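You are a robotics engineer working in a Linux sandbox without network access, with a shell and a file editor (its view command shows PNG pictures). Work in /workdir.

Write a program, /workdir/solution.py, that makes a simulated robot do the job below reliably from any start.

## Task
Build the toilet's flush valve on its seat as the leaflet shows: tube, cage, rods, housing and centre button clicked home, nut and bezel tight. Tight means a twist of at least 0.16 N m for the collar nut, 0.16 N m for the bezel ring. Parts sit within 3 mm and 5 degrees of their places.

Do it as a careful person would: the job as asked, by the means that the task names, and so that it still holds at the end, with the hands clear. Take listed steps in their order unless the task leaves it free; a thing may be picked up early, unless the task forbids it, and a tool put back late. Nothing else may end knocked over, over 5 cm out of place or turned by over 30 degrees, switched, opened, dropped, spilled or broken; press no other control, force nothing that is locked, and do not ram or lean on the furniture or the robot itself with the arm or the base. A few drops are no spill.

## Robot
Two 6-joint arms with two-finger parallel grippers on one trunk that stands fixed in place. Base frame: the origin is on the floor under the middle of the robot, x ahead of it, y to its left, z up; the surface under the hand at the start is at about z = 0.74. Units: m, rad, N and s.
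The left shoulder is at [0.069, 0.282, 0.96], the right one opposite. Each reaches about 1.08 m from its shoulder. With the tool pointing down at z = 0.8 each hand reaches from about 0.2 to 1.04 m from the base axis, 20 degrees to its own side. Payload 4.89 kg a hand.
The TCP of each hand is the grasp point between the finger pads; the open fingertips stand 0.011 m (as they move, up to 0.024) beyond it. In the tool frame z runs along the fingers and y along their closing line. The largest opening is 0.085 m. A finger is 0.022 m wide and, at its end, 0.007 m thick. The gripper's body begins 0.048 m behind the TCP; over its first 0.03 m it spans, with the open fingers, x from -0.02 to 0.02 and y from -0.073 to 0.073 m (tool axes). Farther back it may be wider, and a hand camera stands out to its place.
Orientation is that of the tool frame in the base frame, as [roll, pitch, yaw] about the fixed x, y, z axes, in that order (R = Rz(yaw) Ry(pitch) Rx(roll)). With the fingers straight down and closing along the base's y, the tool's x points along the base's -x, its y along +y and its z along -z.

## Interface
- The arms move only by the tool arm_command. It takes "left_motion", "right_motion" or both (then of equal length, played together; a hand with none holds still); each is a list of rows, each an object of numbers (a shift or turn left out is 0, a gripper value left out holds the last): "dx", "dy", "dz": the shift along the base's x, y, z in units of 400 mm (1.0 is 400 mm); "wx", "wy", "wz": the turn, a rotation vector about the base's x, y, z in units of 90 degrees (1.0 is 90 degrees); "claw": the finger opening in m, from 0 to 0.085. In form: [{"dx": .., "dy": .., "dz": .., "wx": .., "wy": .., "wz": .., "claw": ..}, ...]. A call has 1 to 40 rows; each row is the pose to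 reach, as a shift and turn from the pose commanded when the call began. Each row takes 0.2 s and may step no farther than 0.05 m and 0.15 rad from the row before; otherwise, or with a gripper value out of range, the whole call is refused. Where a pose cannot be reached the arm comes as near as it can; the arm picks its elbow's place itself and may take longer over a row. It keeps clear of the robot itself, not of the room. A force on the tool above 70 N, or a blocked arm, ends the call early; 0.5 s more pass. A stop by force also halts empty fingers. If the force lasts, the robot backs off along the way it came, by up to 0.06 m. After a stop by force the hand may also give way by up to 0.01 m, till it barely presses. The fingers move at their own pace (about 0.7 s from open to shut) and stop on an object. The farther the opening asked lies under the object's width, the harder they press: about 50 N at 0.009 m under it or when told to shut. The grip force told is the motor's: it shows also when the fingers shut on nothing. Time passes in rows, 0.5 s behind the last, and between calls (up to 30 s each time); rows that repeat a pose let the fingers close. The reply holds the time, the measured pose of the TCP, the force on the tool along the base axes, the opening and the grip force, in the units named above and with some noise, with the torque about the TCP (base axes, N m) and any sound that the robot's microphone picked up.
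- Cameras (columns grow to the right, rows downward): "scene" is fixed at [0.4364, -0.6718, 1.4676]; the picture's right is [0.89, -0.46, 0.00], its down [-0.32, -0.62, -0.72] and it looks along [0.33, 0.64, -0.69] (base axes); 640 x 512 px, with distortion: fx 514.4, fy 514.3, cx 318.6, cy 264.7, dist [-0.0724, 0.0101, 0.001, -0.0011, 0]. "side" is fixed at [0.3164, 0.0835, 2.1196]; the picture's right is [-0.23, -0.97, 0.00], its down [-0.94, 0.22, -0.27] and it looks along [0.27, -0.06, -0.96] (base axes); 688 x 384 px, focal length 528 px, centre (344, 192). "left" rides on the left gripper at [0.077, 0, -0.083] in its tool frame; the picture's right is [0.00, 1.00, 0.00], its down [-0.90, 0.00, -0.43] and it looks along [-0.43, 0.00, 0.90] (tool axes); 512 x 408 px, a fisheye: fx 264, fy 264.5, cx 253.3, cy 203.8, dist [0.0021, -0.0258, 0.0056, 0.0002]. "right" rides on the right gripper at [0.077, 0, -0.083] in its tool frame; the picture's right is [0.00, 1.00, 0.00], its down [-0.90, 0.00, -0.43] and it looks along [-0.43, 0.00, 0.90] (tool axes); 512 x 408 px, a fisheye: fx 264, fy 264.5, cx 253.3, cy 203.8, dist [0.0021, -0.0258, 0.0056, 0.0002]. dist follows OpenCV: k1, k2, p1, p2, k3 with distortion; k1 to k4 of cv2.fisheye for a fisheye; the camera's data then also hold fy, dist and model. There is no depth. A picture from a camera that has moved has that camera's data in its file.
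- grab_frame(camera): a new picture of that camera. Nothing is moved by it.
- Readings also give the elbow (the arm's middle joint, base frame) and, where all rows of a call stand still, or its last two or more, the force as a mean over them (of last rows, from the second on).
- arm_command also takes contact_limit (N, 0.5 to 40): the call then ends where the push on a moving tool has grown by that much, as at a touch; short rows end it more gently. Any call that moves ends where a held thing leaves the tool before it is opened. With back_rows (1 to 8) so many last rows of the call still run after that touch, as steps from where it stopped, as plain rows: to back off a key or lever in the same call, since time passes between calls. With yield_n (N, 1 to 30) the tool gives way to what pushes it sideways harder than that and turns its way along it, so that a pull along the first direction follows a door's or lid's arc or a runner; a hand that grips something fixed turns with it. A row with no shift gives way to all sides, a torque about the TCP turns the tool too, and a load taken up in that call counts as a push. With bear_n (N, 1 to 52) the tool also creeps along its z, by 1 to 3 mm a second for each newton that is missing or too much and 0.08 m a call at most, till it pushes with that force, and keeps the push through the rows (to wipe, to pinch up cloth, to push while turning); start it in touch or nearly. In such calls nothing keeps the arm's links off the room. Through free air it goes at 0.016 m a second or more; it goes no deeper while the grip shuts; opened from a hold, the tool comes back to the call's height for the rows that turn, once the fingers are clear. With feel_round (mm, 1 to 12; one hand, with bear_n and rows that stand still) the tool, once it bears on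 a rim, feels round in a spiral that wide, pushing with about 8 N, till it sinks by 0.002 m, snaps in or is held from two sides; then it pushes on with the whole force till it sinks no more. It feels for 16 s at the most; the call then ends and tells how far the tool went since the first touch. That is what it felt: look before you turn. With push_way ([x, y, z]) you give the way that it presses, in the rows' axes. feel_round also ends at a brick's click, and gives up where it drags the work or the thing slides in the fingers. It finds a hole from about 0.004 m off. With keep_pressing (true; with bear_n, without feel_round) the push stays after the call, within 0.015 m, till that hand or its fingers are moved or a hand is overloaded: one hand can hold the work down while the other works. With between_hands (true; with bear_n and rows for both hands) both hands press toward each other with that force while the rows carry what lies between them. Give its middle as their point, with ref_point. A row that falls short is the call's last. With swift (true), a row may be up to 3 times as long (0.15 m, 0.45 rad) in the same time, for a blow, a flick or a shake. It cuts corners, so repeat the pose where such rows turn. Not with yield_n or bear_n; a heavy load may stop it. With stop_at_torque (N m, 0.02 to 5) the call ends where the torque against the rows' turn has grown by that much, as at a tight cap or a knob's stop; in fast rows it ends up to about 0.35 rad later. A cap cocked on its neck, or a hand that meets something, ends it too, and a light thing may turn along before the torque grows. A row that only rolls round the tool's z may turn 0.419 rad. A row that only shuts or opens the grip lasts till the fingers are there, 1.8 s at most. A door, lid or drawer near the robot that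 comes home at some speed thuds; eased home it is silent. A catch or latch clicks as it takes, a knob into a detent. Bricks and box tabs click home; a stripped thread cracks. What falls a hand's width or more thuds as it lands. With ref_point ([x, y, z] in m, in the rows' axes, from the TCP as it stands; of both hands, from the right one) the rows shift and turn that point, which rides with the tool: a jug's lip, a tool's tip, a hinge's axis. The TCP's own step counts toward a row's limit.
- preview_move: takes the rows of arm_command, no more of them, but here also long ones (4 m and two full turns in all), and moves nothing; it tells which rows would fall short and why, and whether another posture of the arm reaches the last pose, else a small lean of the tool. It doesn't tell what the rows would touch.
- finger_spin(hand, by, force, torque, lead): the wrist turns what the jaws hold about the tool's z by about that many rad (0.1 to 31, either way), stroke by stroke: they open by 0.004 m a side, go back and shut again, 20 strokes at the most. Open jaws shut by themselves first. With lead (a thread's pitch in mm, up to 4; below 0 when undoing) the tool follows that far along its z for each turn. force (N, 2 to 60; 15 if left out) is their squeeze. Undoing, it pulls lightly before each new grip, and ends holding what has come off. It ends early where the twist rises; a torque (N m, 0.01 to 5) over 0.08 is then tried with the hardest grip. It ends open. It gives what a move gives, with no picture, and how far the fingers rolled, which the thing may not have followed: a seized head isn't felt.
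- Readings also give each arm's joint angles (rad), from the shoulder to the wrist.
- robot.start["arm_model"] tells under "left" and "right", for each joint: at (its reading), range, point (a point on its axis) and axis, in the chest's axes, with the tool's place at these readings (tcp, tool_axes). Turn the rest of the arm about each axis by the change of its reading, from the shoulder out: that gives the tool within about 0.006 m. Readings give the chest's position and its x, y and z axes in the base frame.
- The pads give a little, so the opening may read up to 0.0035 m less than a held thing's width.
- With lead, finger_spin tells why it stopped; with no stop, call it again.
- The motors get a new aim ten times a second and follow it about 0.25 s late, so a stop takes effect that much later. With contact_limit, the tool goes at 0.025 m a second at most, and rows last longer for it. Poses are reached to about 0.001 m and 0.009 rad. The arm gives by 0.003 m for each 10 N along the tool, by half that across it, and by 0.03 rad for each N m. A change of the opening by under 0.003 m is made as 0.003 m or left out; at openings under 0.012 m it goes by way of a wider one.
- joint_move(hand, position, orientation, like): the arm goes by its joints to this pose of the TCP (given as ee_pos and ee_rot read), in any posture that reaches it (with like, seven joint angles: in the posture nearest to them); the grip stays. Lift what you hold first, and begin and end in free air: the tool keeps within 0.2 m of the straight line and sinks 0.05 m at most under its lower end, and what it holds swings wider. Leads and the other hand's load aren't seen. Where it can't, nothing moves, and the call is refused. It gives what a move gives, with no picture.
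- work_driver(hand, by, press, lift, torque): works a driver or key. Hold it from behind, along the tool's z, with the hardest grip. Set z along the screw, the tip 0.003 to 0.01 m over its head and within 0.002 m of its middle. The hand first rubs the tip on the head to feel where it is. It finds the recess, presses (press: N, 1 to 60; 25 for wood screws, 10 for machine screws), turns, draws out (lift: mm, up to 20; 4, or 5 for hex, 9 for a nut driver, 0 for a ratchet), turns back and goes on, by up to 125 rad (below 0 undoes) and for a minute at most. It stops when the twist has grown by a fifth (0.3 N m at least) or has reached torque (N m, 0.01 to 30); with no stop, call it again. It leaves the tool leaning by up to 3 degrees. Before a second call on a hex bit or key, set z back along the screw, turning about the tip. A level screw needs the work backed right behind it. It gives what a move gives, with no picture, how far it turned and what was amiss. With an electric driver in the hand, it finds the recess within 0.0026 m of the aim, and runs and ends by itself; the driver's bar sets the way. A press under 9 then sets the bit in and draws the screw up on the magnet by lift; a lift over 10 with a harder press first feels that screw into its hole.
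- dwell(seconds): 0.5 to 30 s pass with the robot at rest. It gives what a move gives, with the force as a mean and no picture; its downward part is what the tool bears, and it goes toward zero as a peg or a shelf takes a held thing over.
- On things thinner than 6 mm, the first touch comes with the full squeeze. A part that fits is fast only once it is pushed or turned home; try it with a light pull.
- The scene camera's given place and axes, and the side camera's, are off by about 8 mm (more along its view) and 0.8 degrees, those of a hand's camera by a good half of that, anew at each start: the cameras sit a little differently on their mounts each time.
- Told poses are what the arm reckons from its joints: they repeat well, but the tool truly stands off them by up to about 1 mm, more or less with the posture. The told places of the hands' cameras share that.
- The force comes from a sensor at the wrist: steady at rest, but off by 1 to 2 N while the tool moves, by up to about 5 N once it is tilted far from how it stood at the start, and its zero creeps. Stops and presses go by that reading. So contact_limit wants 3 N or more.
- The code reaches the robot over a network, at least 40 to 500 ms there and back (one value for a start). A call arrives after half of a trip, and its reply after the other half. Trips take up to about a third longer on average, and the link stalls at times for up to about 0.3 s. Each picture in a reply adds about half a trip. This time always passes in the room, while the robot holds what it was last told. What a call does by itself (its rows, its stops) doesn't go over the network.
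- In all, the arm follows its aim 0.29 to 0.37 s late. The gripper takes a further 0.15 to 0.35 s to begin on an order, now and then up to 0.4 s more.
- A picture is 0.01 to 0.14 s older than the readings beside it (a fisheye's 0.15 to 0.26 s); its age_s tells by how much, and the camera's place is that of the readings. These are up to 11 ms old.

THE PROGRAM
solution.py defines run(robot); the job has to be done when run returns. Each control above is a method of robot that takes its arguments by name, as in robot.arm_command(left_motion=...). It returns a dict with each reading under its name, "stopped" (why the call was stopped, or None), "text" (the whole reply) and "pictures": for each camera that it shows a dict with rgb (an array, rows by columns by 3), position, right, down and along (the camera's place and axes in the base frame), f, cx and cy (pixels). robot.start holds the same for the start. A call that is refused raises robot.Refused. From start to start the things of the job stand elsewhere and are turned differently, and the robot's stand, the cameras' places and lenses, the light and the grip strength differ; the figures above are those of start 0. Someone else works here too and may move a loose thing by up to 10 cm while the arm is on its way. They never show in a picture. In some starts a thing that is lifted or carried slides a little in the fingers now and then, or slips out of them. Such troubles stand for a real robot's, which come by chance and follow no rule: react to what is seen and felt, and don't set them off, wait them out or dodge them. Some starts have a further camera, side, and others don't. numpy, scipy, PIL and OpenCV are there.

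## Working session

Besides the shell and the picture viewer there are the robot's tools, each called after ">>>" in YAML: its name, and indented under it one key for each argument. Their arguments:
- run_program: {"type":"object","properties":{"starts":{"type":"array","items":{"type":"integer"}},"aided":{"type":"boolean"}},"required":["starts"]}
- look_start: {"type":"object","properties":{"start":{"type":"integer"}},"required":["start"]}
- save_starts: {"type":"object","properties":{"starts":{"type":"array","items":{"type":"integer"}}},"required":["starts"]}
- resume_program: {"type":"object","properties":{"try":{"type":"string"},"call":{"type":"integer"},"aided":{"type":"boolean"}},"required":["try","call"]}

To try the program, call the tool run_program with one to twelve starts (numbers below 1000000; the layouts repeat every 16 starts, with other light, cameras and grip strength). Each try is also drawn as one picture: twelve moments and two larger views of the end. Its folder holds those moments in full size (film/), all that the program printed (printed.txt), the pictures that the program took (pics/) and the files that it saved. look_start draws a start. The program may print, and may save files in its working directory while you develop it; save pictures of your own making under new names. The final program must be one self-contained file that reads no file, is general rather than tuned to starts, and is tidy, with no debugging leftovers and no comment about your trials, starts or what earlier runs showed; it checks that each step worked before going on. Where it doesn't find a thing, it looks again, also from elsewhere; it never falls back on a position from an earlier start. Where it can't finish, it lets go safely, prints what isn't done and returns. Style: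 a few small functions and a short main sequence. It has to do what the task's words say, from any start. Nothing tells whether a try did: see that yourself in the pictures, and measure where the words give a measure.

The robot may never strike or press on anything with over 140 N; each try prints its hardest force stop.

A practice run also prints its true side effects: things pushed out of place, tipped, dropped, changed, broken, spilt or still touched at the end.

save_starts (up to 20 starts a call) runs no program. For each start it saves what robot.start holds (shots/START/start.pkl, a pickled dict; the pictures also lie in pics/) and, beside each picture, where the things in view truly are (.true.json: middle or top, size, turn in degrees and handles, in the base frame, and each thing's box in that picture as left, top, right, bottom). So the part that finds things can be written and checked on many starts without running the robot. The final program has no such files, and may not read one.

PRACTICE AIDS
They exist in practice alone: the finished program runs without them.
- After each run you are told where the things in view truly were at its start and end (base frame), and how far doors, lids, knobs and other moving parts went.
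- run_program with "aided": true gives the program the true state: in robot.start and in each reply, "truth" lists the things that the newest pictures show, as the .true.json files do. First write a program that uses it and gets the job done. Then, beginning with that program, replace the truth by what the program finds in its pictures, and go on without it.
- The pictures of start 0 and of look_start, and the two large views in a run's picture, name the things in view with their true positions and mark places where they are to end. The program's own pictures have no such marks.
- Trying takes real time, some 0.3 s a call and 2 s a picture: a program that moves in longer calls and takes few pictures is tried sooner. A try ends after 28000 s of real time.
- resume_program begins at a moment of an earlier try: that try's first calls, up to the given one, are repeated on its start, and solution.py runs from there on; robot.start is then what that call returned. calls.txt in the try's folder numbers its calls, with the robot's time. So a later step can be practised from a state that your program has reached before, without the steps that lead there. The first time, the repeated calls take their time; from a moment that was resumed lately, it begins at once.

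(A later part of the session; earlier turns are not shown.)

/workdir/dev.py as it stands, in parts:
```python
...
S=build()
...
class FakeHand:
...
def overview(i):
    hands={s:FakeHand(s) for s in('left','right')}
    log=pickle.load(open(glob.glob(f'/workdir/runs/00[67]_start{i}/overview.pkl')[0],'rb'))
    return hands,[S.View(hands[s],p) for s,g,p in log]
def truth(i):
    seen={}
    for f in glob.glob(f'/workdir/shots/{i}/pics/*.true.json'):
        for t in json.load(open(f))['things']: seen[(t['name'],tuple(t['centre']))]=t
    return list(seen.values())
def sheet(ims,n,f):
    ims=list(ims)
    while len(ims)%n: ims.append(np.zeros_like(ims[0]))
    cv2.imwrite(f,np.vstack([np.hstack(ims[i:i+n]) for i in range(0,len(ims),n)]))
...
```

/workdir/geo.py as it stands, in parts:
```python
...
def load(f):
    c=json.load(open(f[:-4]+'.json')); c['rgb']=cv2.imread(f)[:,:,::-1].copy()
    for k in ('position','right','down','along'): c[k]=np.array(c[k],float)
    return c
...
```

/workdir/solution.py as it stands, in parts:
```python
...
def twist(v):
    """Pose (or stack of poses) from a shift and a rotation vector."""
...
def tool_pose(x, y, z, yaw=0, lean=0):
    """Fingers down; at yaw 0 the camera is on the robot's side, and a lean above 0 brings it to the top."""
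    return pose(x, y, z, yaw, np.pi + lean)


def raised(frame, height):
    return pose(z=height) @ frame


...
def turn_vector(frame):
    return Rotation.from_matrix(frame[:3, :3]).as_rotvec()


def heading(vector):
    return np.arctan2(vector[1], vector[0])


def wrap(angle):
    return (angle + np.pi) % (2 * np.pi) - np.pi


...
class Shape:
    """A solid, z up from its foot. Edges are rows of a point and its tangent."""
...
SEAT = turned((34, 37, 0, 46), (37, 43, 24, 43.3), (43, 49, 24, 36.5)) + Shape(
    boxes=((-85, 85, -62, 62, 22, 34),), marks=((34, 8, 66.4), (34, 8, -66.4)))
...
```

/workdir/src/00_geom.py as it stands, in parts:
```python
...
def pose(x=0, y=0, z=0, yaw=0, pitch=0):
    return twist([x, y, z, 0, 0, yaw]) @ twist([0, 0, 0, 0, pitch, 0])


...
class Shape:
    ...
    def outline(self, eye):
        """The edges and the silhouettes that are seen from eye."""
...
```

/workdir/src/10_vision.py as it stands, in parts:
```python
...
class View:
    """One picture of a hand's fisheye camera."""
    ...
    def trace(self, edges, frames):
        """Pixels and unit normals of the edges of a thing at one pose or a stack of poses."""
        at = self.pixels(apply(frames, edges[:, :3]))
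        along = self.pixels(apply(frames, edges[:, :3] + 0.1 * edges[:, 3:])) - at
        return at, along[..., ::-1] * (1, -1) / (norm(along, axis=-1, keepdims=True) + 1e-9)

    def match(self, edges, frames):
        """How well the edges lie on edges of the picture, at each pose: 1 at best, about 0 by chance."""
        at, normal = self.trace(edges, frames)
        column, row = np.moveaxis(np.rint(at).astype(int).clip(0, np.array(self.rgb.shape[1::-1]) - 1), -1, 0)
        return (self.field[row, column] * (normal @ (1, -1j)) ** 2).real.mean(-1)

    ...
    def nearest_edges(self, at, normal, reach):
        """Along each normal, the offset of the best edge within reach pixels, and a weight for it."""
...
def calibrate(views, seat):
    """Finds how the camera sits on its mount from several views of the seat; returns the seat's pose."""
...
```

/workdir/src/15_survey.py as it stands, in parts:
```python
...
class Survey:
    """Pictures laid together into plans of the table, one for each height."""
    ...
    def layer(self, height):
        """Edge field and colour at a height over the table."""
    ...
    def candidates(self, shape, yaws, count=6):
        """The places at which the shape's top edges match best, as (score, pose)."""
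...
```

View /workdir/tmp/a.png

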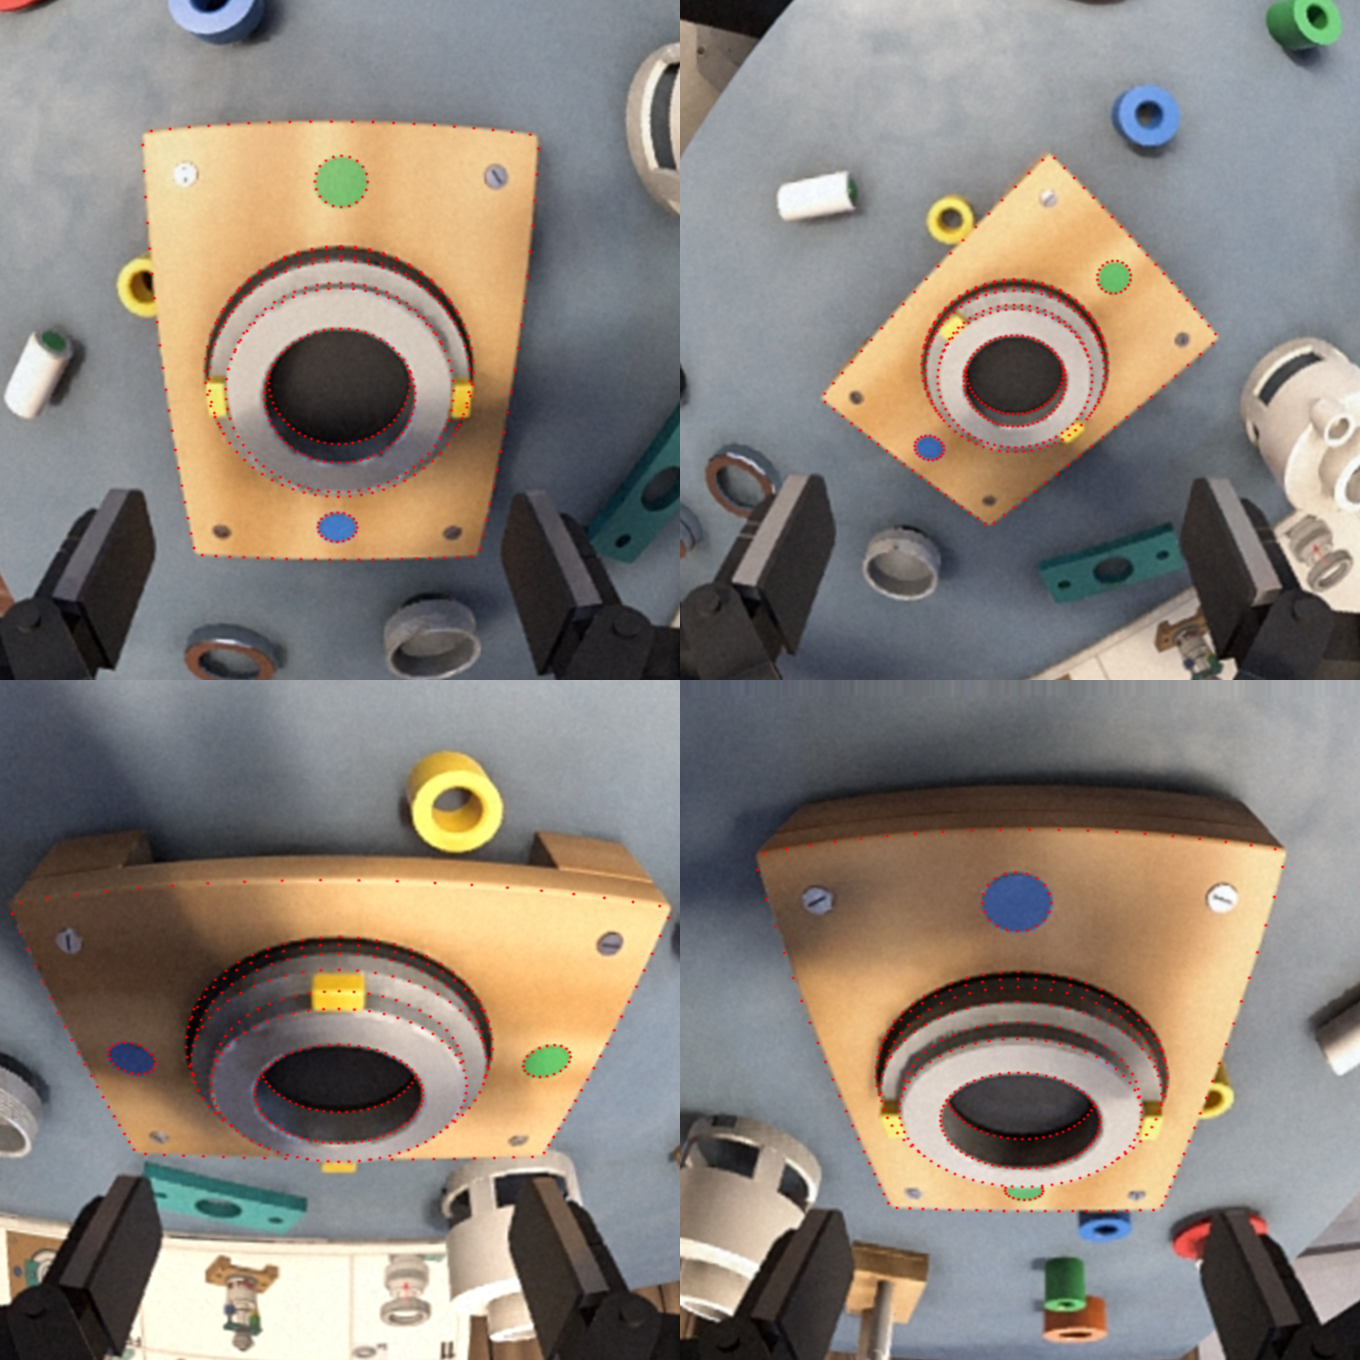

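```bash
cd /workdir; cat > tmp/t2.py <<'E'
import sys; sys.path.insert(0,'/workdir')
from dev import *
np.set_printoptions(suppress=True,linewidth=200)
L=pickle.load(open('runs/004_start15/survey15.pkl','rb'))
h=FakeHand('right')
vs=[S.View(h,L[i]['pic']) for i in range(9)]
seat=S.calibrate(vs,S.pose(574,3,740,np.pi/2+0.02))
for v in vs[:4]:
    e=v.outline(S.SEAT,seat)
    key=np.c_[e[:,2],np.minimum(np.round(np.hypot(e[:,0],e[:,1]),1),50)]
    at,n=v.trace(e,seat); o=v.nearest_edges(at,n,1.5)
    print([(tuple(k.tolist()),int(m.sum()),round(float(v.match(e[m],seat)),2),round(float(np.median(o[m,0])),2)) for k in np.unique(key,axis=0) for m in [(key==k).all(1)]])
cv2.imwrite('tmp/a.png',cv2.resize((abs(vs[0].field)*255).astype(np.uint8),None,fx=2,fy=2))
E
python tmp/t2.py
```

```text
[  1.29  -3.35  -1.42   2.43  -3.74  -6.72  -2.57   4.21   0.44   0.     0.   -20.16] 0.20265423696098595 [np.float64(0.41), np.float64(0.42), np.float64(0.4), np.float64(0.28), np.float64(0.44), np.float64(0.37), np.float64(0.29), np.float64(0.51), np.float64(0.61)]
[((34.0, 46.0), 22, 0.99, 0.12), ((34.0, 50.0), 120, 0.96, 0.17), ((37.0, 24.0), 34, 0.79, -0.2), ((37.0, 43.3), 22, 0.91, -0.4), ((37.0, 46.0), 41, 0.78, -0.25), ((43.0, 36.5), 24, 0.75, 0.04), ((43.0, 43.3), 64, 0.83, 0.05), ((49.0, 24.0), 60, 0.96, -0.01), ((49.0, 36.5), 64, 0.72, 0.16)]
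[((34.0, 46.0), 27, 0.99, 0.31), ((34.0, 50.0), 120, 0.96, 0.09), ((37.0, 24.0), 32, 0.78, -0.31), ((37.0, 43.3), 25, 0.97, 0.74), ((37.0, 46.0), 45, 0.95, -0.27), ((43.0, 36.5), 27, 0.5, -0.15), ((43.0, 43.3), 64, 0.82, -0.02), ((49.0, 24.0), 60, 0.97, -0.0), ((49.0, 36.5), 64, 0.78, 0.36)]
[((34.0, 46.0), 22, 0.98, -0.14), ((34.0, 50.0), 109, 0.95, 0.05), ((37.0, 24.0), 34, 0.79, -0.0), ((37.0, 43.3), 22, 0.97, 0.34), ((37.0, 46.0), 41, 0.94, -0.44), ((43.0, 36.5), 24, 0.39, -0.41), ((43.0, 43.3), 64, 0.85, -0.11), ((49.0, 24.0), 60, 0.98, -0.2), ((49.0, 36.5), 64, 0.73, -0.03)]
[((34.0, 46.0), 25, 0.95, -0.03), ((34.0, 50.0), 118, 0.83, 0.24), ((37.0, 24.0), 27, 0.75, 0.05), ((37.0, 43.3), 27, 0.9, 0.21), ((37.0, 46.0), 35, 0.67, -0.39), ((43.0, 36.5), 27, 0.55, -0.15), ((43.0, 43.3), 45, 0.76, 0.17), ((49.0, 24.0), 60, 0.95, 0.08), ((49.0, 36.5), 64, 0.74, -0.41)]
```

View /workdir/tmp/a.png

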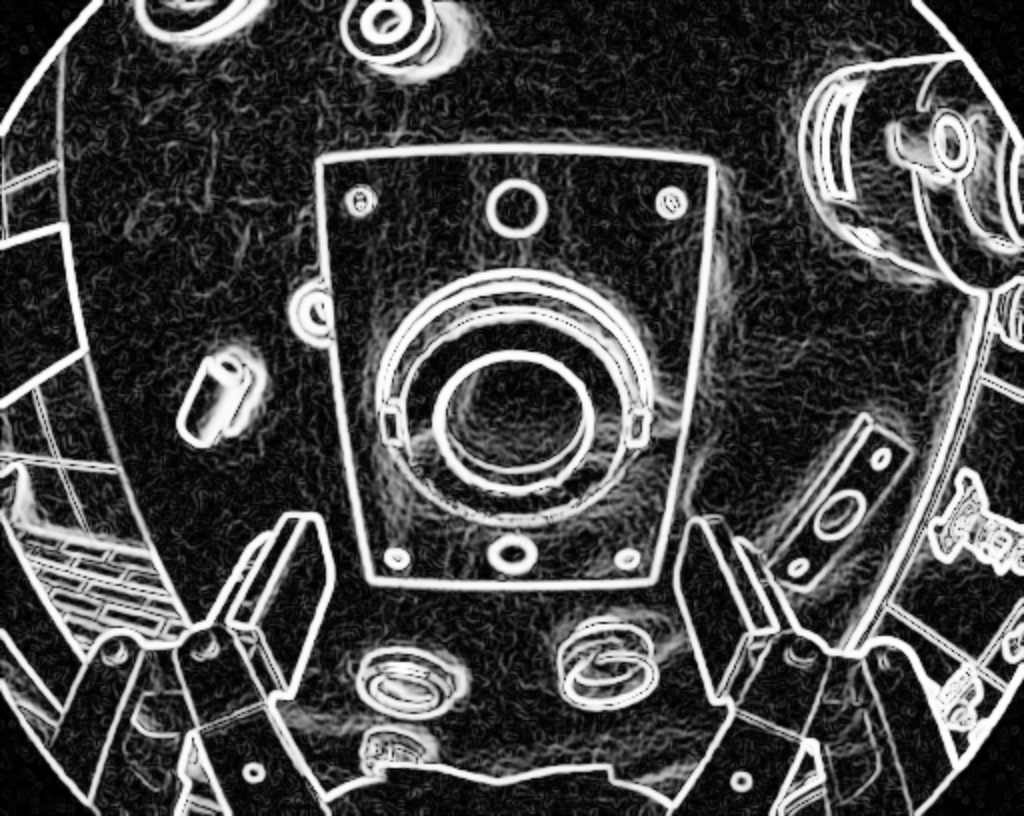

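```bash
cd /workdir; python - <<'E'
import pickle,numpy as np
np.set_printoptions(suppress=True,precision=4,linewidth=200)
for i in (15,3):
    s=pickle.load(open(f'shots/{i}/start.pkl','rb'))
    print(s['chest position'],s['chest axes'])
    for side in ('left','right'):
        m=s['arm_model'][side]
        if i==15:
            for k,v in m.items(): print(side,k,np.array(v).round(4).tolist())
        print(s[side+'_ee_pos'],s[side+'_ee_rot'],s[side+'_joint angles'],s[side+'_elbow'])
print([k for k in s])
print([tuple(pickle.load(open(f'shots/{i}/start.pkl','rb'))['chest position']) for i in range(16)])
E
```

```text
[-0.0001, 0.0, 0.9601] [[1.0, 0.0, 0.0], [0.0, 1.0, 0.0], [0.0, 0.0, 1.0]]
left at [-0.0832, -0.092, 0.0, 1.8316, 1.7396, 1.5692, -0.0834]
left range [[-2.9671, 2.9671], [-1.6581, 1.9548], [0.0, 0.0], [0.0349, 2.8623], [-1.1519, 4.7648], [-2.9671, 2.9671], [-3.0543, 3.0543]]
left point [[0.06, 0.42, 0.0], [0.0715, 0.2825, 0.0], [0.0715, 0.2825, 0.0], [0.0217, 0.4098, 0.4232], [0.4068, 0.4419, 0.3574], [0.4174, 0.3153, 0.3574], [0.517, 0.3235, 0.2574]]
left axis [[0.0, 0.0, -1.0], [-0.0831, 0.9965, 0.0], [0.0, 0.0, 0.0], [-0.0831, 0.9965, 0.0], [0.0831, -0.9965, 0.0], [0.9965, 0.0831, 0.0001], [-0.0002, 0.0015, 1.0]]Traceback (most recent call last):
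  File "<stdin>", line 9, in <module>
numpy._core._exceptions._UFuncOutputCastingError: Cannot cast ufunc 'multiply' output from dtype('float64') to dtype('bool') with casting rule 'same_kind'
```

View /workdir/start0/pics/000_scene.png

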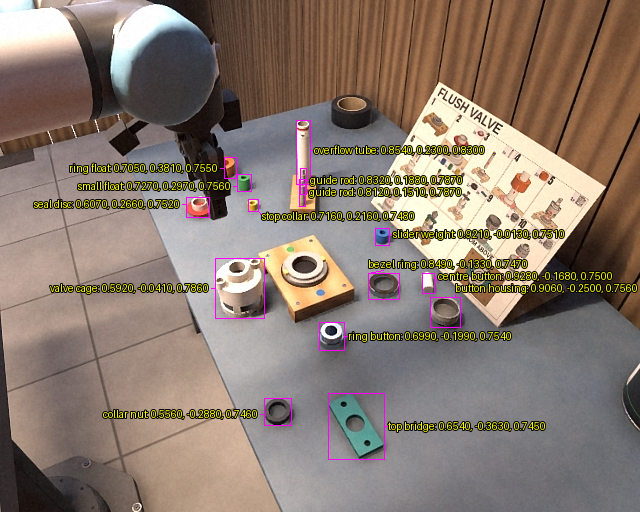

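```bash
cd /workdir; python - <<'E'
import pickle,numpy as np
np.set_printoptions(suppress=True,precision=4,linewidth=200)
for i in (15,):
    s=pickle.load(open(f'shots/{i}/start.pkl','rb'))
    for side in ('left','right'):
        m=s['arm_model'][side]
        for k,v in m.items(): print(side,k,v)
        print(s[side+'_ee_pos'],s[side+'_ee_rot'],s[side+'_joint angles'],s[side+'_elbow'])
print([k for k in s])
print([tuple(pickle.load(open(f'shots/{i}/start.pkl','rb'))['chest position']) for i in range(16)])
E
```

```text
left at [-0.08325, -0.09198, 0.0, 1.83155, 1.73957, 1.56923, -0.08343]
left range [[-2.96706, 2.96706], [-1.65806, 1.95477], [0.0, 0.0], [0.03491, 2.86234], [-1.15192, 4.76475], [-2.96706, 2.96706], [-3.05433, 3.05433]]
left point [[0.06, 0.42, 0.0], [0.0715, 0.2825, 0.0], [0.0715, 0.2825, 0.0], [0.0217, 0.4098, 0.4232], [0.4068, 0.4419, 0.3574], [0.4174, 0.3153, 0.3574], [0.517, 0.3235, 0.2574]]
left axis [[0.0, 0.0, -1.0], [-0.0831, 0.9965, 0.0], [0.0, 0.0, 0.0], [-0.0831, 0.9965, 0.0], [0.0831, -0.9965, 0.0], [0.9965, 0.0831, 0.0001], [-0.0002, 0.0015, 1.0]]
left slides [False, False, False, False, False, False, False]
left tcp [0.5171, 0.3233, 0.1153]
left tool_axes [[-1.0, 0.0002, -0.0002], [0.0002, 1.0, -0.0015], [0.0002, -0.0015, -1.0]]
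[0.5169, 0.3232, 1.0752] [-3.14, 0.0, -3.141] [-0.084, -0.093, 0.0, 1.831, 1.74, 1.569, -0.084] [0.0219, 0.41, 1.383]
right at [0.00646, 0.36442, 0.0, 1.46171, 1.82631, 1.5708, 0.00663]
right range [[-2.96706, 2.96706], [-1.65806, 1.95477], [0.0, 0.0], [0.03491, 2.86234], [-1.15192, 4.76475], [-2.96706, 2.96706], [-3.05433, 3.05433]]
right point [[0.06, -0.42, 0.0], [0.0591, -0.282, 0.0], [0.0591, -0.282, 0.0], [0.2114, -0.412, 0.3971], [0.5907, -0.4095, 0.2981], [0.5899, -0.2825, 0.2981], [0.6899, -0.2819, 0.1981]]
right axis [[0.0, 0.0, 1.0], [-0.0065, 1.0, 0.0], [0.0, 0.0, 0.0], [-0.0065, 1.0, 0.0], [0.0065, -1.0, 0.0], [-1.0, -0.0065, -0.0003], [0.0003, 0.0, -1.0]]
right slides [False, False, False, False, False, False, False]
right tcp [0.69, -0.2819, 0.0561]
right tool_axes [[-1.0, 0.0001, -0.0003], [0.0001, 1.0, 0.0], [0.0003, 0.0, -1.0]]
[0.6898, -0.2819, 1.0161] [-3.141, 0.0, -3.141] [0.007, 0.365, 0.0, 1.461, 1.826, 1.571, 0.007] [0.211, -0.412, 1.3569]
['stopped', 'text', 'clock', 'left_ee_pos', 'left_ee_rot', 'left_force', 'left_wrist_torque', 'left_finger_gap', 'left_grip_force', 'left_joint angles', 'left_elbow', 'right_ee_pos', 'right_ee_rot', 'right_force', 'right_wrist_torque', 'right_finger_gap', 'right_grip_force', 'right_joint angles', 'right_elbow', 'chest position', 'chest axes', 'pictures', 'arm_model']
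[(0.0, 0.0, 0.96), (0.0002, -0.0001, 0.9598), (0.0, 0.0001, 0.9598), (0.0001, -0.0001, 0.96), (0.0001, 0.0002, 0.9599), (0.0001, -0.0001, 0.9599), (-0.0001, -0.0, 0.96), (0.0, 0.0001, 0.9601), (0.0001, 0.0001, 0.96), (0.0, 0.0, 0.9601), (0.0, -0.0, 0.96), (0.0001, 0.0001, 0.9598), (-0.0, 0.0, 0.96), (0.0001, 0.0001, 0.9599), (0.0002, 0.0001, 0.96), (-0.0001, 0.0, 0.9601)]
```

```bash
cd /workdir; python - <<'E'
s=open('src/10_vision.py').read()
s='\n'.join(l for l in s.split('\n') if not l.strip().startswith('print('))
open('src/10_vision.py','w').write(s)
E
cat > src/20_hand.py <<'E'


# ---------------------------------------------------------------- arms

def line(start, goal, step=45, long_way=False):
    """Tool poses from start to goal that speed up and slow down gently, at most step apart.

    The long way turns the other way round the upright.
    """
    swing = wrap(heading(goal[:, 1]) - heading(start[:, 1]))
    swing -= long_way * np.copysign(2 * np.pi, swing)
    tilt, shift = turn_vector(pose(yaw=-swing) @ goal @ inv(start)), (goal - start)[:3, 3]
    count = int(1.5 * max(norm(shift) / step, (abs(swing) + norm(tilt)) / 0.14)) + 2
    share = np.arange(1, count + 1)[:, None] / count
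    share = share ** 2 * (3 - 2 * share)
    frames = twist(share * (0, 0, 0, 0, 0, swing)) @ twist(share * np.r_[0, 0, 0, tilt]) @ start
    frames[:, :3, 3] = start[:3, 3] + share * shift
    return list(frames)


class Hand:
    def __init__(self, robot, side):
        self.robot, self.side = robot, side
        self.sign = 1 if side == "left" else -1
        self.base = 1000 * np.add(robot.start["chest position"], robot.start["arm_model"][side]["point"][0])
        self.mount = np.eye(4)
        self.read(robot.start)
        self.aim = self.pose

    def read(self, reply):
        self.reply = reply
        self.pose = twist(np.r_[1000 * np.array(reply[self.side + "_ee_pos"]),
                                Rotation.from_euler("xyz", reply[self.side + "_ee_rot"]).as_rotvec()])
        self.force = np.array(reply[self.side + "_force"])
        self.gap = 1000 * reply[self.side + "_finger_gap"]

    def wrist(self, tools):
        """For tool poses: the wrist's centre, the axis of its middle joint (not of unit length) and the forearm's end."""
        centre = tools[..., :3, 3] - 242 * tools[..., :3, 2]
        x, y, _ = np.moveaxis(centre - self.base, -1, 0)
        pan = np.arctan2(y, x) + self.sign * np.arcsin(133 / np.maximum(np.hypot(x, y), 133))
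        across = np.stack([-np.sin(pan), np.cos(pan), 0 * pan], -1)
        axis = np.cross(tools[..., :3, 2], across)
        return centre, axis, centre - 100 * axis / norm(axis, axis=-1, keepdims=True) + self.sign * 127 * across

    def reaches(self, tools):
        """Whether the arm can go through these poses, one after the other, well within its limits."""
        tools = np.array(tools)
        centre, axis, end = self.wrist(tools)
        roll = np.arctan2(*(-(axis * tools[:, :3, i]).sum(1) for i in (1, 0)))
        stretch = norm(end - self.base, axis=1)
        return bool(stretch.max() < 803 and stretch.min() > 190 and centre[:, 0].min() > 230
                    and norm(axis, axis=1).min() > 0.45 and abs(np.unwrap(roll)).max() < 3.0)

    def route(self, start, goal, heights):
        """Poses up from start, across and down to goal, at the two given heights; None if out of reach."""
        high = [raised(frame, max(height - frame[2, 3], 0)) for frame, height in zip((start, goal), heights)]
        for long_way in (False, True):
            frames = line(start, high[0]) + line(*high, long_way=long_way) + line(high[1], goal)
            if self.reaches(frames[2:]):
                return frames

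    def send(self, frames, gap=None, **options):
        """Runs the tool through the poses; tells whether it got to the last."""
        for first in range(0, len(frames), 40):
            rows = []
            for frame in frames[first:first + 40]:
                shift, turn = (frame - self.aim)[:3, 3] / 400, turn_vector(frame @ inv(self.aim)) / (np.pi / 2)
                rows.append(dict(zip(("dx", "dy", "dz", "wx", "wy", "wz"), map(float, (*shift, *turn)))))
                if gap is not None:
                    rows[-1]["claw"] = float(np.clip(gap, 0, 85)) / 1000
            self.read(self.robot.arm_command(**{self.side + "_motion": rows}, **options))
            if self.reply["stopped"] or "bear_n" in options:
                self.aim = self.pose
                return not self.reply["stopped"]
            self.aim = frame
        return True

    def move(self, goal, gap=None, step=45, **options):
        return self.send(line(self.aim, goal, step) + [goal], gap, **options)

    def look(self):
        return View(self, self.robot.grab_frame(camera=self.side)["pictures"][self.side])
E
cat > tmp/survey_main.py <<'E'

import pickle
def run(robot):
    hands = [Hand(robot, s) for s in ('left', 'right')]
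    log = []
    def go(h, goal, z=960):
        frames = h.route(h.aim, goal, (z, z))
        if frames is None:
            print('no route', h.side, np.round(goal[:3, 3])); return False
        ok = h.send(frames + [goal] * 2)
        err = inv(goal) @ h.pose
        if not ok or norm(err[:3, 3]) > 1.5: print('OFF', h.side, np.round(goal[:3, 3]), h.reply['text'][:600])
        return True
    def look(h, tag):
        v = h.look(); log.append((tag, h.side, h.gap, v.lens)); return v
    for h in hands:
        go(h, tool_pose(450, h.sign*480, 1080))
    h = hands[0]
    go(h, tool_pose(640, 40, 1050))
    seat = Shape(boxes=SEAT.boxes, marks=SEAT.marks + ((34, 46, 0),))
    c = Survey([look(h, 'first')]).candidates(seat, np.radians(np.arange(0, 180, 4)), 2)
    seat = c[0][1]; sx, sy = seat[:2, 3]
    print([round(float(s), 2) for s, _ in c], sx, sy)
    for h in hands:
        views = []
        for yaw, z in ((0, 990), (-1.5, 895), (0, 895), (1.5, 895), (-2.9 * h.sign, 940), (2.2 * h.sign, 940)):
            if go(h, tool_pose(sx, sy, z, yaw), 895): views.append(look(h, 'cal'))
        own = calibrate(views, seat)
        print(h.side, np.round(own[:3, 3], 2), np.round(h.mount[:3, 3], 2), np.round(1000 * turn_vector(h.mount), 1))
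        for dx, dy in ((-80, 130), (50, 130), (190, 130), (190, 380), (50, 380), (-80, 380)):
            for lean in (0, -0.15, -0.3, -0.45):
                goal = tool_pose(sx + dx, sy + h.sign * dy, 1000, 0, lean)
                if h.reaches([goal]): break
            if go(h, goal): look(h, 'survey')
        go(h, tool_pose(450, h.sign*480, 1080))
    pickle.dump(log, open('overview.pkl','wb'))
E
cat src/*.py tmp/survey_main.py > solution.py; python -c "import solution"
```

```text
(no output)
```

>>> run_program:
  starts: [0,1,2,3,4,5,6,7]

```text
start 0: the program ran to its end; ended at 165 s after 57 calls; force stops 0; side effects: none; picture: runs/008_start0/film.png
truly, at the start (base frame, m): seal disc middle [0.607, 0.266, 0.752], turned -152.0 degrees; ring float middle [0.705, 0.381, 0.755], turned -63.0 degrees; stop collar middle [0.716, 0.216, 0.748], turned -1.0 degrees; small float middle [0.727, 0.297, 0.756], turned -145.0 degrees; slider weight middle [0.921, -0.013, 0.751], turned -13.0 degrees; top bridge middle [0.654, -0.363, 0.745], turned -90.0 degrees; ring button middle [0.699, -0.199, 0.754], turned -159.0 degrees; overflow tube middle [0.854, 0.23, 0.83], turned -118.0 degrees; valve cage middle [0.592, -0.041, 0.786], turned -168.0 degrees; guide rod middle [0.832, 0.188, 0.787], turned -118.0 degrees; guide rod middle [0.812, 0.151, 0.787], turned -118.0 degrees; collar nut middle [0.556, -0.288, 0.746], turned 149.0 degrees; button housing middle [0.906, -0.25, 0.756], turned 161.0 degrees; centre button middle [0.928, -0.168, 0.75], turned 60.0 degrees; bezel ring middle [0.849, -0.133, 0.747], turned 38.0 degrees
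truly, at the end (base frame, m): seal disc middle [0.607, 0.266, 0.752], turned -152.0 degrees; ring float middle [0.705, 0.381, 0.755], turned -63.0 degrees; stop collar middle [0.716, 0.216, 0.748], turned -1.0 degrees; small float middle [0.727, 0.297, 0.756], turned -145.0 degrees; slider weight middle [0.921, -0.013, 0.751], turned -13.0 degrees; top bridge middle [0.654, -0.363, 0.745], turned -90.0 degrees; ring button middle [0.699, -0.199, 0.754], turned -159.0 degrees; overflow tube middle [0.854, 0.23, 0.83], turned -118.0 degrees; valve cage middle [0.592, -0.041, 0.786], turned -168.0 degrees; guide rod middle [0.832, 0.188, 0.787], turned -118.0 degrees; guide rod middle [0.812, 0.151, 0.787], turned -118.0 degrees; collar nut middle [0.556, -0.288, 0.746], turned 149.0 degrees; button housing middle [0.906, -0.25, 0.756], turned 161.0 degrees; centre button middle [0.928, -0.168, 0.75], turned 60.0 degrees; bezel ring middle [0.849, -0.133, 0.747], turned 38.0 degrees
[0.72, 0.33] 716.0 -49.5
left [719.93 -50.29 740.  ] [-0.28  2.06 -4.4 ] [-6.3  0.1 -2.9]
right [720.27 -49.89 740.03] [ 0.86 -1.92  2.62] [-4.6  4.9  3.5]

start 1: the program ran to its end; ended at 173 s after 57 calls; force stops 0; side effects: none; picture: runs/008_start1/film.png
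truly, at the start (base frame, m): seal disc middle [0.469, 0.324, 0.752], turned 92.0 degrees; ring float middle [0.659, 0.191, 0.755], turned -168.0 degrees; stop collar middle [0.85, 0.345, 0.748], turned 127.0 degrees; small float middle [0.673, 0.292, 0.756], turned 114.0 degrees; slider weight middle [0.488, 0.445, 0.751], turned -157.0 degrees; top bridge middle [0.502, -0.018, 0.745], turned 137.0 degrees; ring button middle [0.422, -0.248, 0.754], turned 174.0 degrees; overflow tube middle [0.582, 0.476, 0.83], turned -74.0 degrees; valve cage middle [0.569, 0.296, 0.786], turned -89.0 degrees; guide rod middle [0.595, 0.43, 0.787], turned -74.0 degrees; guide rod middle [0.607, 0.39, 0.787], turned -74.0 degrees; collar nut middle [0.45, 0.206, 0.746], turned -108.0 degrees; button housing middle [0.663, 0.093, 0.756], turned 82.0 degrees; centre button middle [0.4, -0.041, 0.75], turned -23.0 degrees; bezel ring middle [0.571, -0.124, 0.747], turned -161.0 degrees; parts holder middle [0.593, 0.436, 0.751], turned -74.0 degrees
truly, at the end (base frame, m): seal disc middle [0.469, 0.324, 0.752], turned 92.0 degrees; ring float middle [0.659, 0.191, 0.755], turned -168.0 degrees; stop collar middle [0.85, 0.345, 0.748], turned 127.0 degrees; small float middle [0.673, 0.292, 0.756], turned 114.0 degrees; slider weight middle [0.488, 0.445, 0.751], turned -157.0 degrees; top bridge middle [0.502, -0.018, 0.745], turned 137.0 degrees; ring button middle [0.422, -0.248, 0.754], turned 174.0 degrees; overflow tube middle [0.582, 0.476, 0.83], turned -74.0 degrees; valve cage middle [0.569, 0.296, 0.786], turned -89.0 degrees; guide rod middle [0.595, 0.43, 0.787], turned -74.0 degrees; guide rod middle [0.607, 0.39, 0.787], turned -74.0 degrees; collar nut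 middle [0.45, 0.206, 0.746], turned -108.0 degrees; button housing middle [0.663, 0.093, 0.756], turned 82.0 degrees; centre button middle [0.4, -0.041, 0.75], turned -23.0 degrees; bezel ring middle [0.571, -0.124, 0.747], turned -161.0 degrees; parts holder middle [0.593, 0.436, 0.751], turned -74.0 degrees
[0.8, 0.37] 561.5 97.5
left [568.8   99.53 739.98] [0.7  4.29 1.74] [-8.5 -1.4  1. ]
right [569.72 100.14 740.01] [ 0.72 -1.4   6.64] [ 5.1  2.3 -1.6]

start 2: the program ran to its end; ended at 179 s after 57 calls; force stops 0; side effects: none; picture: runs/008_start2/film.png
truly, at the start (base frame, m): seal disc middle [0.527, 0.156, 0.752], turned -96.0 degrees; ring float middle [0.504, 0.047, 0.755], turned 36.0 degrees; stop collar middle [0.531, 0.281, 0.748], turned 165.0 degrees; small float middle [0.748, 0.289, 0.756], turned -94.0 degrees; slider weight middle [0.461, 0.293, 0.751], turned 76.0 degrees; top bridge middle [0.481, -0.163, 0.745], turned 65.0 degrees; ring button middle [0.586, -0.221, 0.754], turned 97.0 degrees; overflow tube middle [0.629, 0.316, 0.83], turned -96.0 degrees; valve cage middle [0.529, 0.406, 0.786], turned 5.0 degrees; guide rod middle [0.624, 0.268, 0.787], turned -96.0 degrees; guide rod middle [0.62, 0.226, 0.787], turned -96.0 degrees; collar nut middle [0.692, -0.191, 0.746], turned 117.0 degrees; button housing middle [0.746, -0.341, 0.756], turned -17.0 degrees; centre button middle [0.723, -0.024, 0.75], turned -51.0 degrees; bezel ring middle [0.736, 0.091, 0.747], turned -86.0 degrees; parts holder middle [0.624, 0.274, 0.751], turned -96.0 degrees
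truly, at the end (base frame, m): seal disc middle [0.527, 0.156, 0.752], turned -96.0 degrees; ring float middle [0.504, 0.047, 0.755], turned 36.0 degrees; stop collar middle [0.531, 0.281, 0.748], turned 165.0 degrees; small float middle [0.748, 0.289, 0.756], turned -94.0 degrees; slider weight middle [0.461, 0.293, 0.751], turned 76.0 degrees; top bridge middle [0.481, -0.163, 0.745], turned 65.0 degrees; ring button middle [0.586, -0.221, 0.754], turned 97.0 degrees; overflow tube middle [0.629, 0.316, 0.83], turned -96.0 degrees; valve cage middle [0.529, 0.406, 0.786], turned 5.0 degrees; guide rod middle [0.624, 0.268, 0.787], turned -96.0 degrees; guide rod middle [0.62, 0.226, 0.787], turned -96.0 degrees; collar nut middle [0.692, -0.191, 0.746], turned 117.0 degrees; button housing middle [0.746, -0.341, 0.756], turned -17.0 degrees; centre button middle [0.723, -0.024, 0.75], turned -51.0 degrees; bezel ring middle [0.736, 0.091, 0.747], turned -86.0 degrees; parts holder middle [0.624, 0.274, 0.751], turned -96.0 degrees
[0.74, 0.28] 620.0 -3.0
left [ 6.2031e+02 -3.1000e-01  7.3998e+02] [-1.84  1.19 -5.29] [-4.   8.1 10.9]
right [6.1984e+02 2.0000e-02 7.4003e+02] [ 0.32 -2.68  0.78] [-5.3  0.3 -2.1]

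start 3: the program ran to its end; ended at 188 s after 57 calls; force stops 0; side effects: none; picture: runs/008_start3/film.png
truly, at the start (base frame, m): seal disc middle [0.549, -0.04, 0.752], turned -158.0 degrees; ring float middle [0.718, 0.287, 0.755], turned -103.0 degrees; stop collar middle [0.551, 0.28, 0.748], turned -79.0 degrees; small float middle [0.504, 0.352, 0.756], turned -31.0 degrees; slider weight middle [0.799, 0.266, 0.751], turned -178.0 degrees; top bridge middle [0.735, -0.287, 0.745], turned -42.0 degrees; ring button middle [0.537, -0.191, 0.754], turned -44.0 degrees; overflow tube middle [0.786, 0.446, 0.83], turned -86.0 degrees; valve cage middle [0.54, 0.133, 0.786], turned 91.0 degrees; guide rod middle [0.789, 0.398, 0.787], turned -86.0 degrees; guide rod middle [0.792, 0.356, 0.787], turned -86.0 degrees; collar nut middle [0.771, 0.001, 0.746], turned -144.0 degrees; button housing middle [0.824, 0.167, 0.756], turned -165.0 degrees; centre button middle [0.796, -0.067, 0.75], turned -161.0 degrees; bezel ring middle [0.643, -0.166, 0.747], turned -14.0 degrees; parts holder middle [0.789, 0.404, 0.751], turned -86.0 degrees
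truly, at the end (base frame, m): seal disc middle [0.549, -0.04, 0.752], turned -158.0 degrees; ring float middle [0.718, 0.287, 0.755], turned -103.0 degrees; stop collar middle [0.551, 0.28, 0.748], turned -79.0 degrees; small float middle [0.504, 0.352, 0.756], turned -31.0 degrees; slider weight middle [0.799, 0.266, 0.751], turned -178.0 degrees; top bridge middle [0.735, -0.287, 0.745], turned -42.0 degrees; ring button middle [0.537, -0.191, 0.754], turned -44.0 degrees; overflow tube middle [0.786, 0.446, 0.83], turned -86.0 degrees; valve cage middle [0.54, 0.133, 0.786], turned 91.0 degrees; guide rod middle [0.789, 0.398, 0.787], turned -86.0 degrees; guide rod middle [0.792, 0.356, 0.787], turned -86.0 degrees; collar nut middle [0.771, 0.001, 0.746], turned -144.0 degrees; button housing middle [0.824, 0.167, 0.756], turned -165.0 degrees; centre button middle [0.796, -0.067, 0.75], turned -161.0 degrees; bezel ring middle [0.643, -0.166, 0.747], turned -14.0 degrees
[0.71, 0.32] 669.5 99.0
left [670.57 100.01 739.97] [ 1.04  1.03 -3.46] [ 0.3 -0.6 -1.6]
right [670.09  99.14 740.  ] [0.15 4.23 4.84] [-16.3  -1.    0.8]

start 4: the program ran to its end; ended at 161 s after 57 calls; force stops 0; side effects: none; picture: runs/008_start4/film.png
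truly, at the start (base frame, m): seal disc middle [0.787, 0.125, 0.752], turned 27.0 degrees; ring float middle [0.475, 0.111, 0.755], turned 146.0 degrees; stop collar middle [0.808, 0.391, 0.748], turned 38.0 degrees; small float middle [0.807, 0.271, 0.756], turned 175.0 degrees; slider weight middle [0.505, 0.372, 0.751], turned -139.0 degrees; top bridge middle [0.798, -0.066, 0.745], turned -175.0 degrees; ring button middle [0.483, -0.125, 0.754], turned -109.0 degrees; overflow tube middle [0.618, 0.386, 0.83], turned -61.0 degrees; valve cage middle [0.492, 0.238, 0.786], turned -2.0 degrees; guide rod middle [0.642, 0.344, 0.787], turned -61.0 degrees; guide rod middle [0.662, 0.308, 0.787], turned -61.0 degrees; collar nut middle [0.724, -0.311, 0.746], turned -117.0 degrees; button housing middle [0.556, -0.173, 0.756], turned 96.0 degrees; centre button middle [0.506, -0.041, 0.75], turned 79.0 degrees; bezel ring middle [0.723, -0.171, 0.747], turned 113.0 degrees; parts holder middle [0.639, 0.35, 0.751], turned -61.0 degrees
truly, at the end (base frame, m): seal disc middle [0.787, 0.125, 0.752], turned 27.0 degrees; ring float middle [0.475, 0.111, 0.755], turned 146.0 degrees; stop collar middle [0.808, 0.391, 0.748], turned 38.0 degrees; small float middle [0.807, 0.271, 0.756], turned 175.0 degrees; slider weight middle [0.505, 0.372, 0.751], turned -139.0 degrees; top bridge middle [0.798, -0.066, 0.745], turned -175.0 degrees; ring button middle [0.483, -0.125, 0.754], turned -109.0 degrees; overflow tube middle [0.618, 0.386, 0.83], turned -61.0 degrees; valve cage middle [0.492, 0.238, 0.786], turned -2.0 degrees; guide rod middle [0.642, 0.344, 0.787], turned -61.0 degrees; guide rod middle [0.662, 0.308, 0.787], turned -61.0 degrees; collar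 nut middle [0.724, -0.311, 0.746], turned -117.0 degrees; button housing middle [0.556, -0.173, 0.756], turned 96.0 degrees; centre button middle [0.506, -0.041, 0.75], turned 79.0 degrees; bezel ring middle [0.723, -0.171, 0.747], turned 113.0 degrees; parts holder middle [0.639, 0.35, 0.751], turned -61.0 degrees
[0.67, 0.29] 620.0 51.0
left [619.28  50.24 739.97] [ -1.42  -0.12 -10.31] [-6.8  2.9 -0.4]
right [619.97  50.83 739.98] [-0.08 -6.48 -2.63] [-4.4 -2.9  1. ]

start 5: the program ran to its end; ended at 165 s after 57 calls; force stops 0; side effects: none; picture: runs/008_start5/film.png
truly, at the start (base frame, m): seal disc middle [0.46, 0.277, 0.752], turned -14.0 degrees; ring float middle [0.843, 0.241, 0.755], turned -4.0 degrees; stop collar middle [0.693, 0.356, 0.748], turned -153.0 degrees; small float middle [0.453, 0.116, 0.756], turned -83.0 degrees; slider weight middle [0.601, 0.344, 0.751], turned 103.0 degrees; top bridge middle [0.584, -0.265, 0.745], turned 133.0 degrees; ring button middle [0.489, -0.373, 0.754], turned 18.0 degrees; overflow tube middle [0.625, 0.26, 0.83], turned -89.0 degrees; valve cage middle [0.768, -0.041, 0.786], turned 118.0 degrees; guide rod middle [0.627, 0.212, 0.787], turned -89.0 degrees; guide rod middle [0.628, 0.17, 0.787], turned -89.0 degrees; collar nut middle [0.525, 0.098, 0.746], turned -23.0 degrees; button housing middle [0.644, -0.385, 0.756], turned 173.0 degrees; centre button middle [0.685, -0.171, 0.75], turned -141.0 degrees; bezel ring middle [0.491, -0.075, 0.747], turned 92.0 degrees; parts holder middle [0.626, 0.218, 0.751], turned -89.0 degrees
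truly, at the end (base frame, m): seal disc middle [0.46, 0.277, 0.752], turned -14.0 degrees; ring float middle [0.843, 0.241, 0.755], turned -4.0 degrees; stop collar middle [0.693, 0.356, 0.748], turned -153.0 degrees; small float middle [0.453, 0.116, 0.756], turned -83.0 degrees; slider weight middle [0.601, 0.344, 0.751], turned 103.0 degrees; top bridge middle [0.584, -0.265, 0.745], turned 133.0 degrees; ring button middle [0.489, -0.373, 0.754], turned 18.0 degrees; overflow tube middle [0.625, 0.26, 0.83], turned -89.0 degrees; valve cage middle [0.768, -0.041, 0.786], turned 118.0 degrees; guide rod middle [0.627, 0.212, 0.787], turned -89.0 degrees; guide rod middle [0.628, 0.17, 0.787], turned -89.0 degrees; collar nut middle [0.525, 0.098, 0.746], turned -23.0 degrees; button housing middle [0.644, -0.385, 0.756], turned 173.0 degrees; centre button middle [0.685, -0.171, 0.75], turned -141.0 degrees; bezel ring middle [0.491, -0.075, 0.747], turned 92.0 degrees
[0.73, 0.32] 612.5 -55.5
left [619.54 -49.91 740.07] [-0.35  1.81  7.87] [-6.1 12.  -1.6]
right [618.73 -49.7  739.98] [ -0.46  -2.3  -12.3 ] [1.9 5.5 0.1]

start 6: the program ran to its end; ended at 174 s after 57 calls; force stops 0; side effects: none; picture: runs/008_start6/film.png
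truly, at the start (base frame, m): seal disc middle [0.91, 0.394, 0.752], turned -76.0 degrees; ring float middle [0.623, 0.269, 0.755], turned 120.0 degrees; stop collar middle [0.535, 0.415, 0.748], turned -53.0 degrees; small float middle [0.817, 0.193, 0.756], turned -114.0 degrees; slider weight middle [0.566, 0.536, 0.751], turned -124.0 degrees; top bridge middle [0.555, -0.097, 0.745], turned 81.0 degrees; ring button middle [0.543, 0.064, 0.754], turned 125.0 degrees; overflow tube middle [0.765, 0.384, 0.83], turned -70.0 degrees; valve cage middle [0.816, 0.084, 0.786], turned -13.0 degrees; guide rod middle [0.782, 0.339, 0.787], turned -70.0 degrees; guide rod middle [0.796, 0.3, 0.787], turned -70.0 degrees; collar nut middle [0.587, -0.216, 0.746], turned 27.0 degrees; button housing middle [0.758, -0.028, 0.756], turned -87.0 degrees; centre button middle [0.816, -0.167, 0.75], turned -146.0 degrees; bezel ring middle [0.523, 0.155, 0.747], turned -73.0 degrees; parts holder middle [0.779, 0.345, 0.751], turned -70.0 degrees
truly, at the end (base frame, m): seal disc middle [0.91, 0.394, 0.752], turned -76.0 degrees; ring float middle [0.623, 0.269, 0.755], turned 120.0 degrees; stop collar middle [0.535, 0.415, 0.748], turned -53.0 degrees; small float middle [0.817, 0.193, 0.756], turned -114.0 degrees; slider weight middle [0.566, 0.536, 0.751], turned -124.0 degrees; top bridge middle [0.555, -0.097, 0.745], turned 81.0 degrees; ring button middle [0.543, 0.064, 0.754], turned 125.0 degrees; overflow tube middle [0.765, 0.384, 0.83], turned -70.0 degrees; valve cage middle [0.816, 0.084, 0.786], turned -13.0 degrees; guide rod middle [0.782, 0.339, 0.787], turned -70.0 degrees; guide rod middle [0.796, 0.3, 0.787], turned -70.0 degrees; collar nut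 middle [0.587, -0.216, 0.746], turned 27.0 degrees; button housing middle [0.758, -0.028, 0.756], turned -87.0 degrees; centre button middle [0.816, -0.167, 0.75], turned -146.0 degrees; bezel ring middle [0.523, 0.155, 0.747], turned -73.0 degrees
[0.76, 0.34] 669.5 97.5
left [670.8   99.51 739.99] [ 0.49  2.33 -3.75] [ 2.   4.1 -4.8]
right [669.58  99.73 740.  ] [-1.24  0.24 -0.73] [-9.7 -3.   0.9]

start 7: the program ran to its end; ended at 171 s after 57 calls; force stops 0; side effects: none; picture: runs/008_start7/film.png
truly, at the start (base frame, m): seal disc middle [0.563, 0.062, 0.752], turned 159.0 degrees; ring float middle [0.649, 0.523, 0.755], turned 36.0 degrees; stop collar middle [0.808, 0.458, 0.748], turned -113.0 degrees; small float middle [0.694, 0.401, 0.756], turned 5.0 degrees; slider weight middle [0.643, 0.385, 0.751], turned 56.0 degrees; top bridge middle [0.774, -0.128, 0.745], turned -69.0 degrees; ring button middle [0.746, -0.329, 0.754], turned -110.0 degrees; overflow tube middle [0.786, 0.323, 0.83], turned -115.0 degrees; valve cage middle [0.603, 0.206, 0.786], turned 170.0 degrees; guide rod middle [0.766, 0.28, 0.787], turned -115.0 degrees; guide rod middle [0.748, 0.242, 0.787], turned -115.0 degrees; collar nut middle [0.877, 0.201, 0.746], turned -175.0 degrees; button housing middle [0.637, -0.242, 0.756], turned 177.0 degrees; centre button middle [0.887, 0.017, 0.75], turned -44.0 degrees; bezel ring middle [0.654, -0.127, 0.747], turned 174.0 degrees; parts holder middle [0.768, 0.285, 0.751], turned -115.0 degrees
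truly, at the end (base frame, m): seal disc middle [0.563, 0.062, 0.752], turned 159.0 degrees; ring float middle [0.649, 0.523, 0.755], turned 36.0 degrees; stop collar middle [0.808, 0.458, 0.748], turned -113.0 degrees; small float middle [0.694, 0.401, 0.756], turned 5.0 degrees; slider weight middle [0.643, 0.385, 0.751], turned 56.0 degrees; top bridge middle [0.774, -0.128, 0.745], turned -69.0 degrees; ring button middle [0.746, -0.329, 0.754], turned -110.0 degrees; overflow tube middle [0.786, 0.323, 0.83], turned -115.0 degrees; valve cage middle [0.603, 0.206, 0.786], turned 170.0 degrees; guide rod middle [0.766, 0.28, 0.787], turned -115.0 degrees; guide rod middle [0.748, 0.242, 0.787], turned -115.0 degrees; collar nut middle [0.877, 0.201, 0.746], turned -175.0 degrees; button housing middle [0.637, -0.242, 0.756], turned 177.0 degrees; centre button middle [0.887, 0.017, 0.75], turned -44.0 degrees; bezel ring middle [0.654, -0.127, 0.747], turned 174.0 degrees
[0.71, 0.31] 723.5 46.5
left [719.96  49.61 740.  ] [-0.56 -0.85 -4.25] [3.6 8.8 0.7]
right [720.02  48.64 740.01] [-1.1  -1.96 -1.55] [ 0.5  0.  -0.7]
```

```bash
cd /workdir; cat >> dev.py <<'E'
_cal={}
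def survey(i,run='0*'):
    """calibrated survey views of a collecting run"""
    f=sorted(glob.glob(f'/workdir/runs/{run}_start{i}/overview.pkl'))[-1]
    log=pickle.load(open(f,'rb'))
    hands={s:FakeHand(s) for s in('left','right')}
    V=[(t,S.View(hands[s],p)) for t,s,g,p in log]
    cf=f.replace('overview.pkl','cal.pkl')
    try: m,seat=pickle.load(open(cf,'rb'))
    except FileNotFoundError:
        sh=S.Shape(boxes=S.SEAT.boxes,marks=S.SEAT.marks+((34,46,0),))
        seat0=S.Survey([V[0][1]]).candidates(sh,np.radians(np.arange(0,180,4)),1)[0][1]
        for s in hands: seat=S.calibrate([v for t,v in V if t=='cal' and v.hand.side==s],seat0)
        m={s:hands[s].mount for s in hands}; pickle.dump((m,seat),open(cf,'wb'))
    for s in hands: hands[s].mount=m[s]
    return hands,seat,V
def truthd(i):
    return {t['name']:t for t in truth(i)}
E
cat > tmp/t2.py <<'E'
import sys; sys.path.insert(0,'/workdir')
from dev import *
np.set_printoptions(suppress=True,linewidth=200)
ims=[]
for i in range(8):
    hands,seat,V=survey(i)
    sv=S.Survey([v for t,v in V if t=='survey'])
    ims.append(cv2.resize(sv.layer(14)[1][::-1,::-1,::-1],None,fx=.75,fy=.75,interpolation=cv2.INTER_AREA))
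sheet(ims,2,'tmp/a.png')
E
python tmp/t2.py
```

```text
(no output)
```

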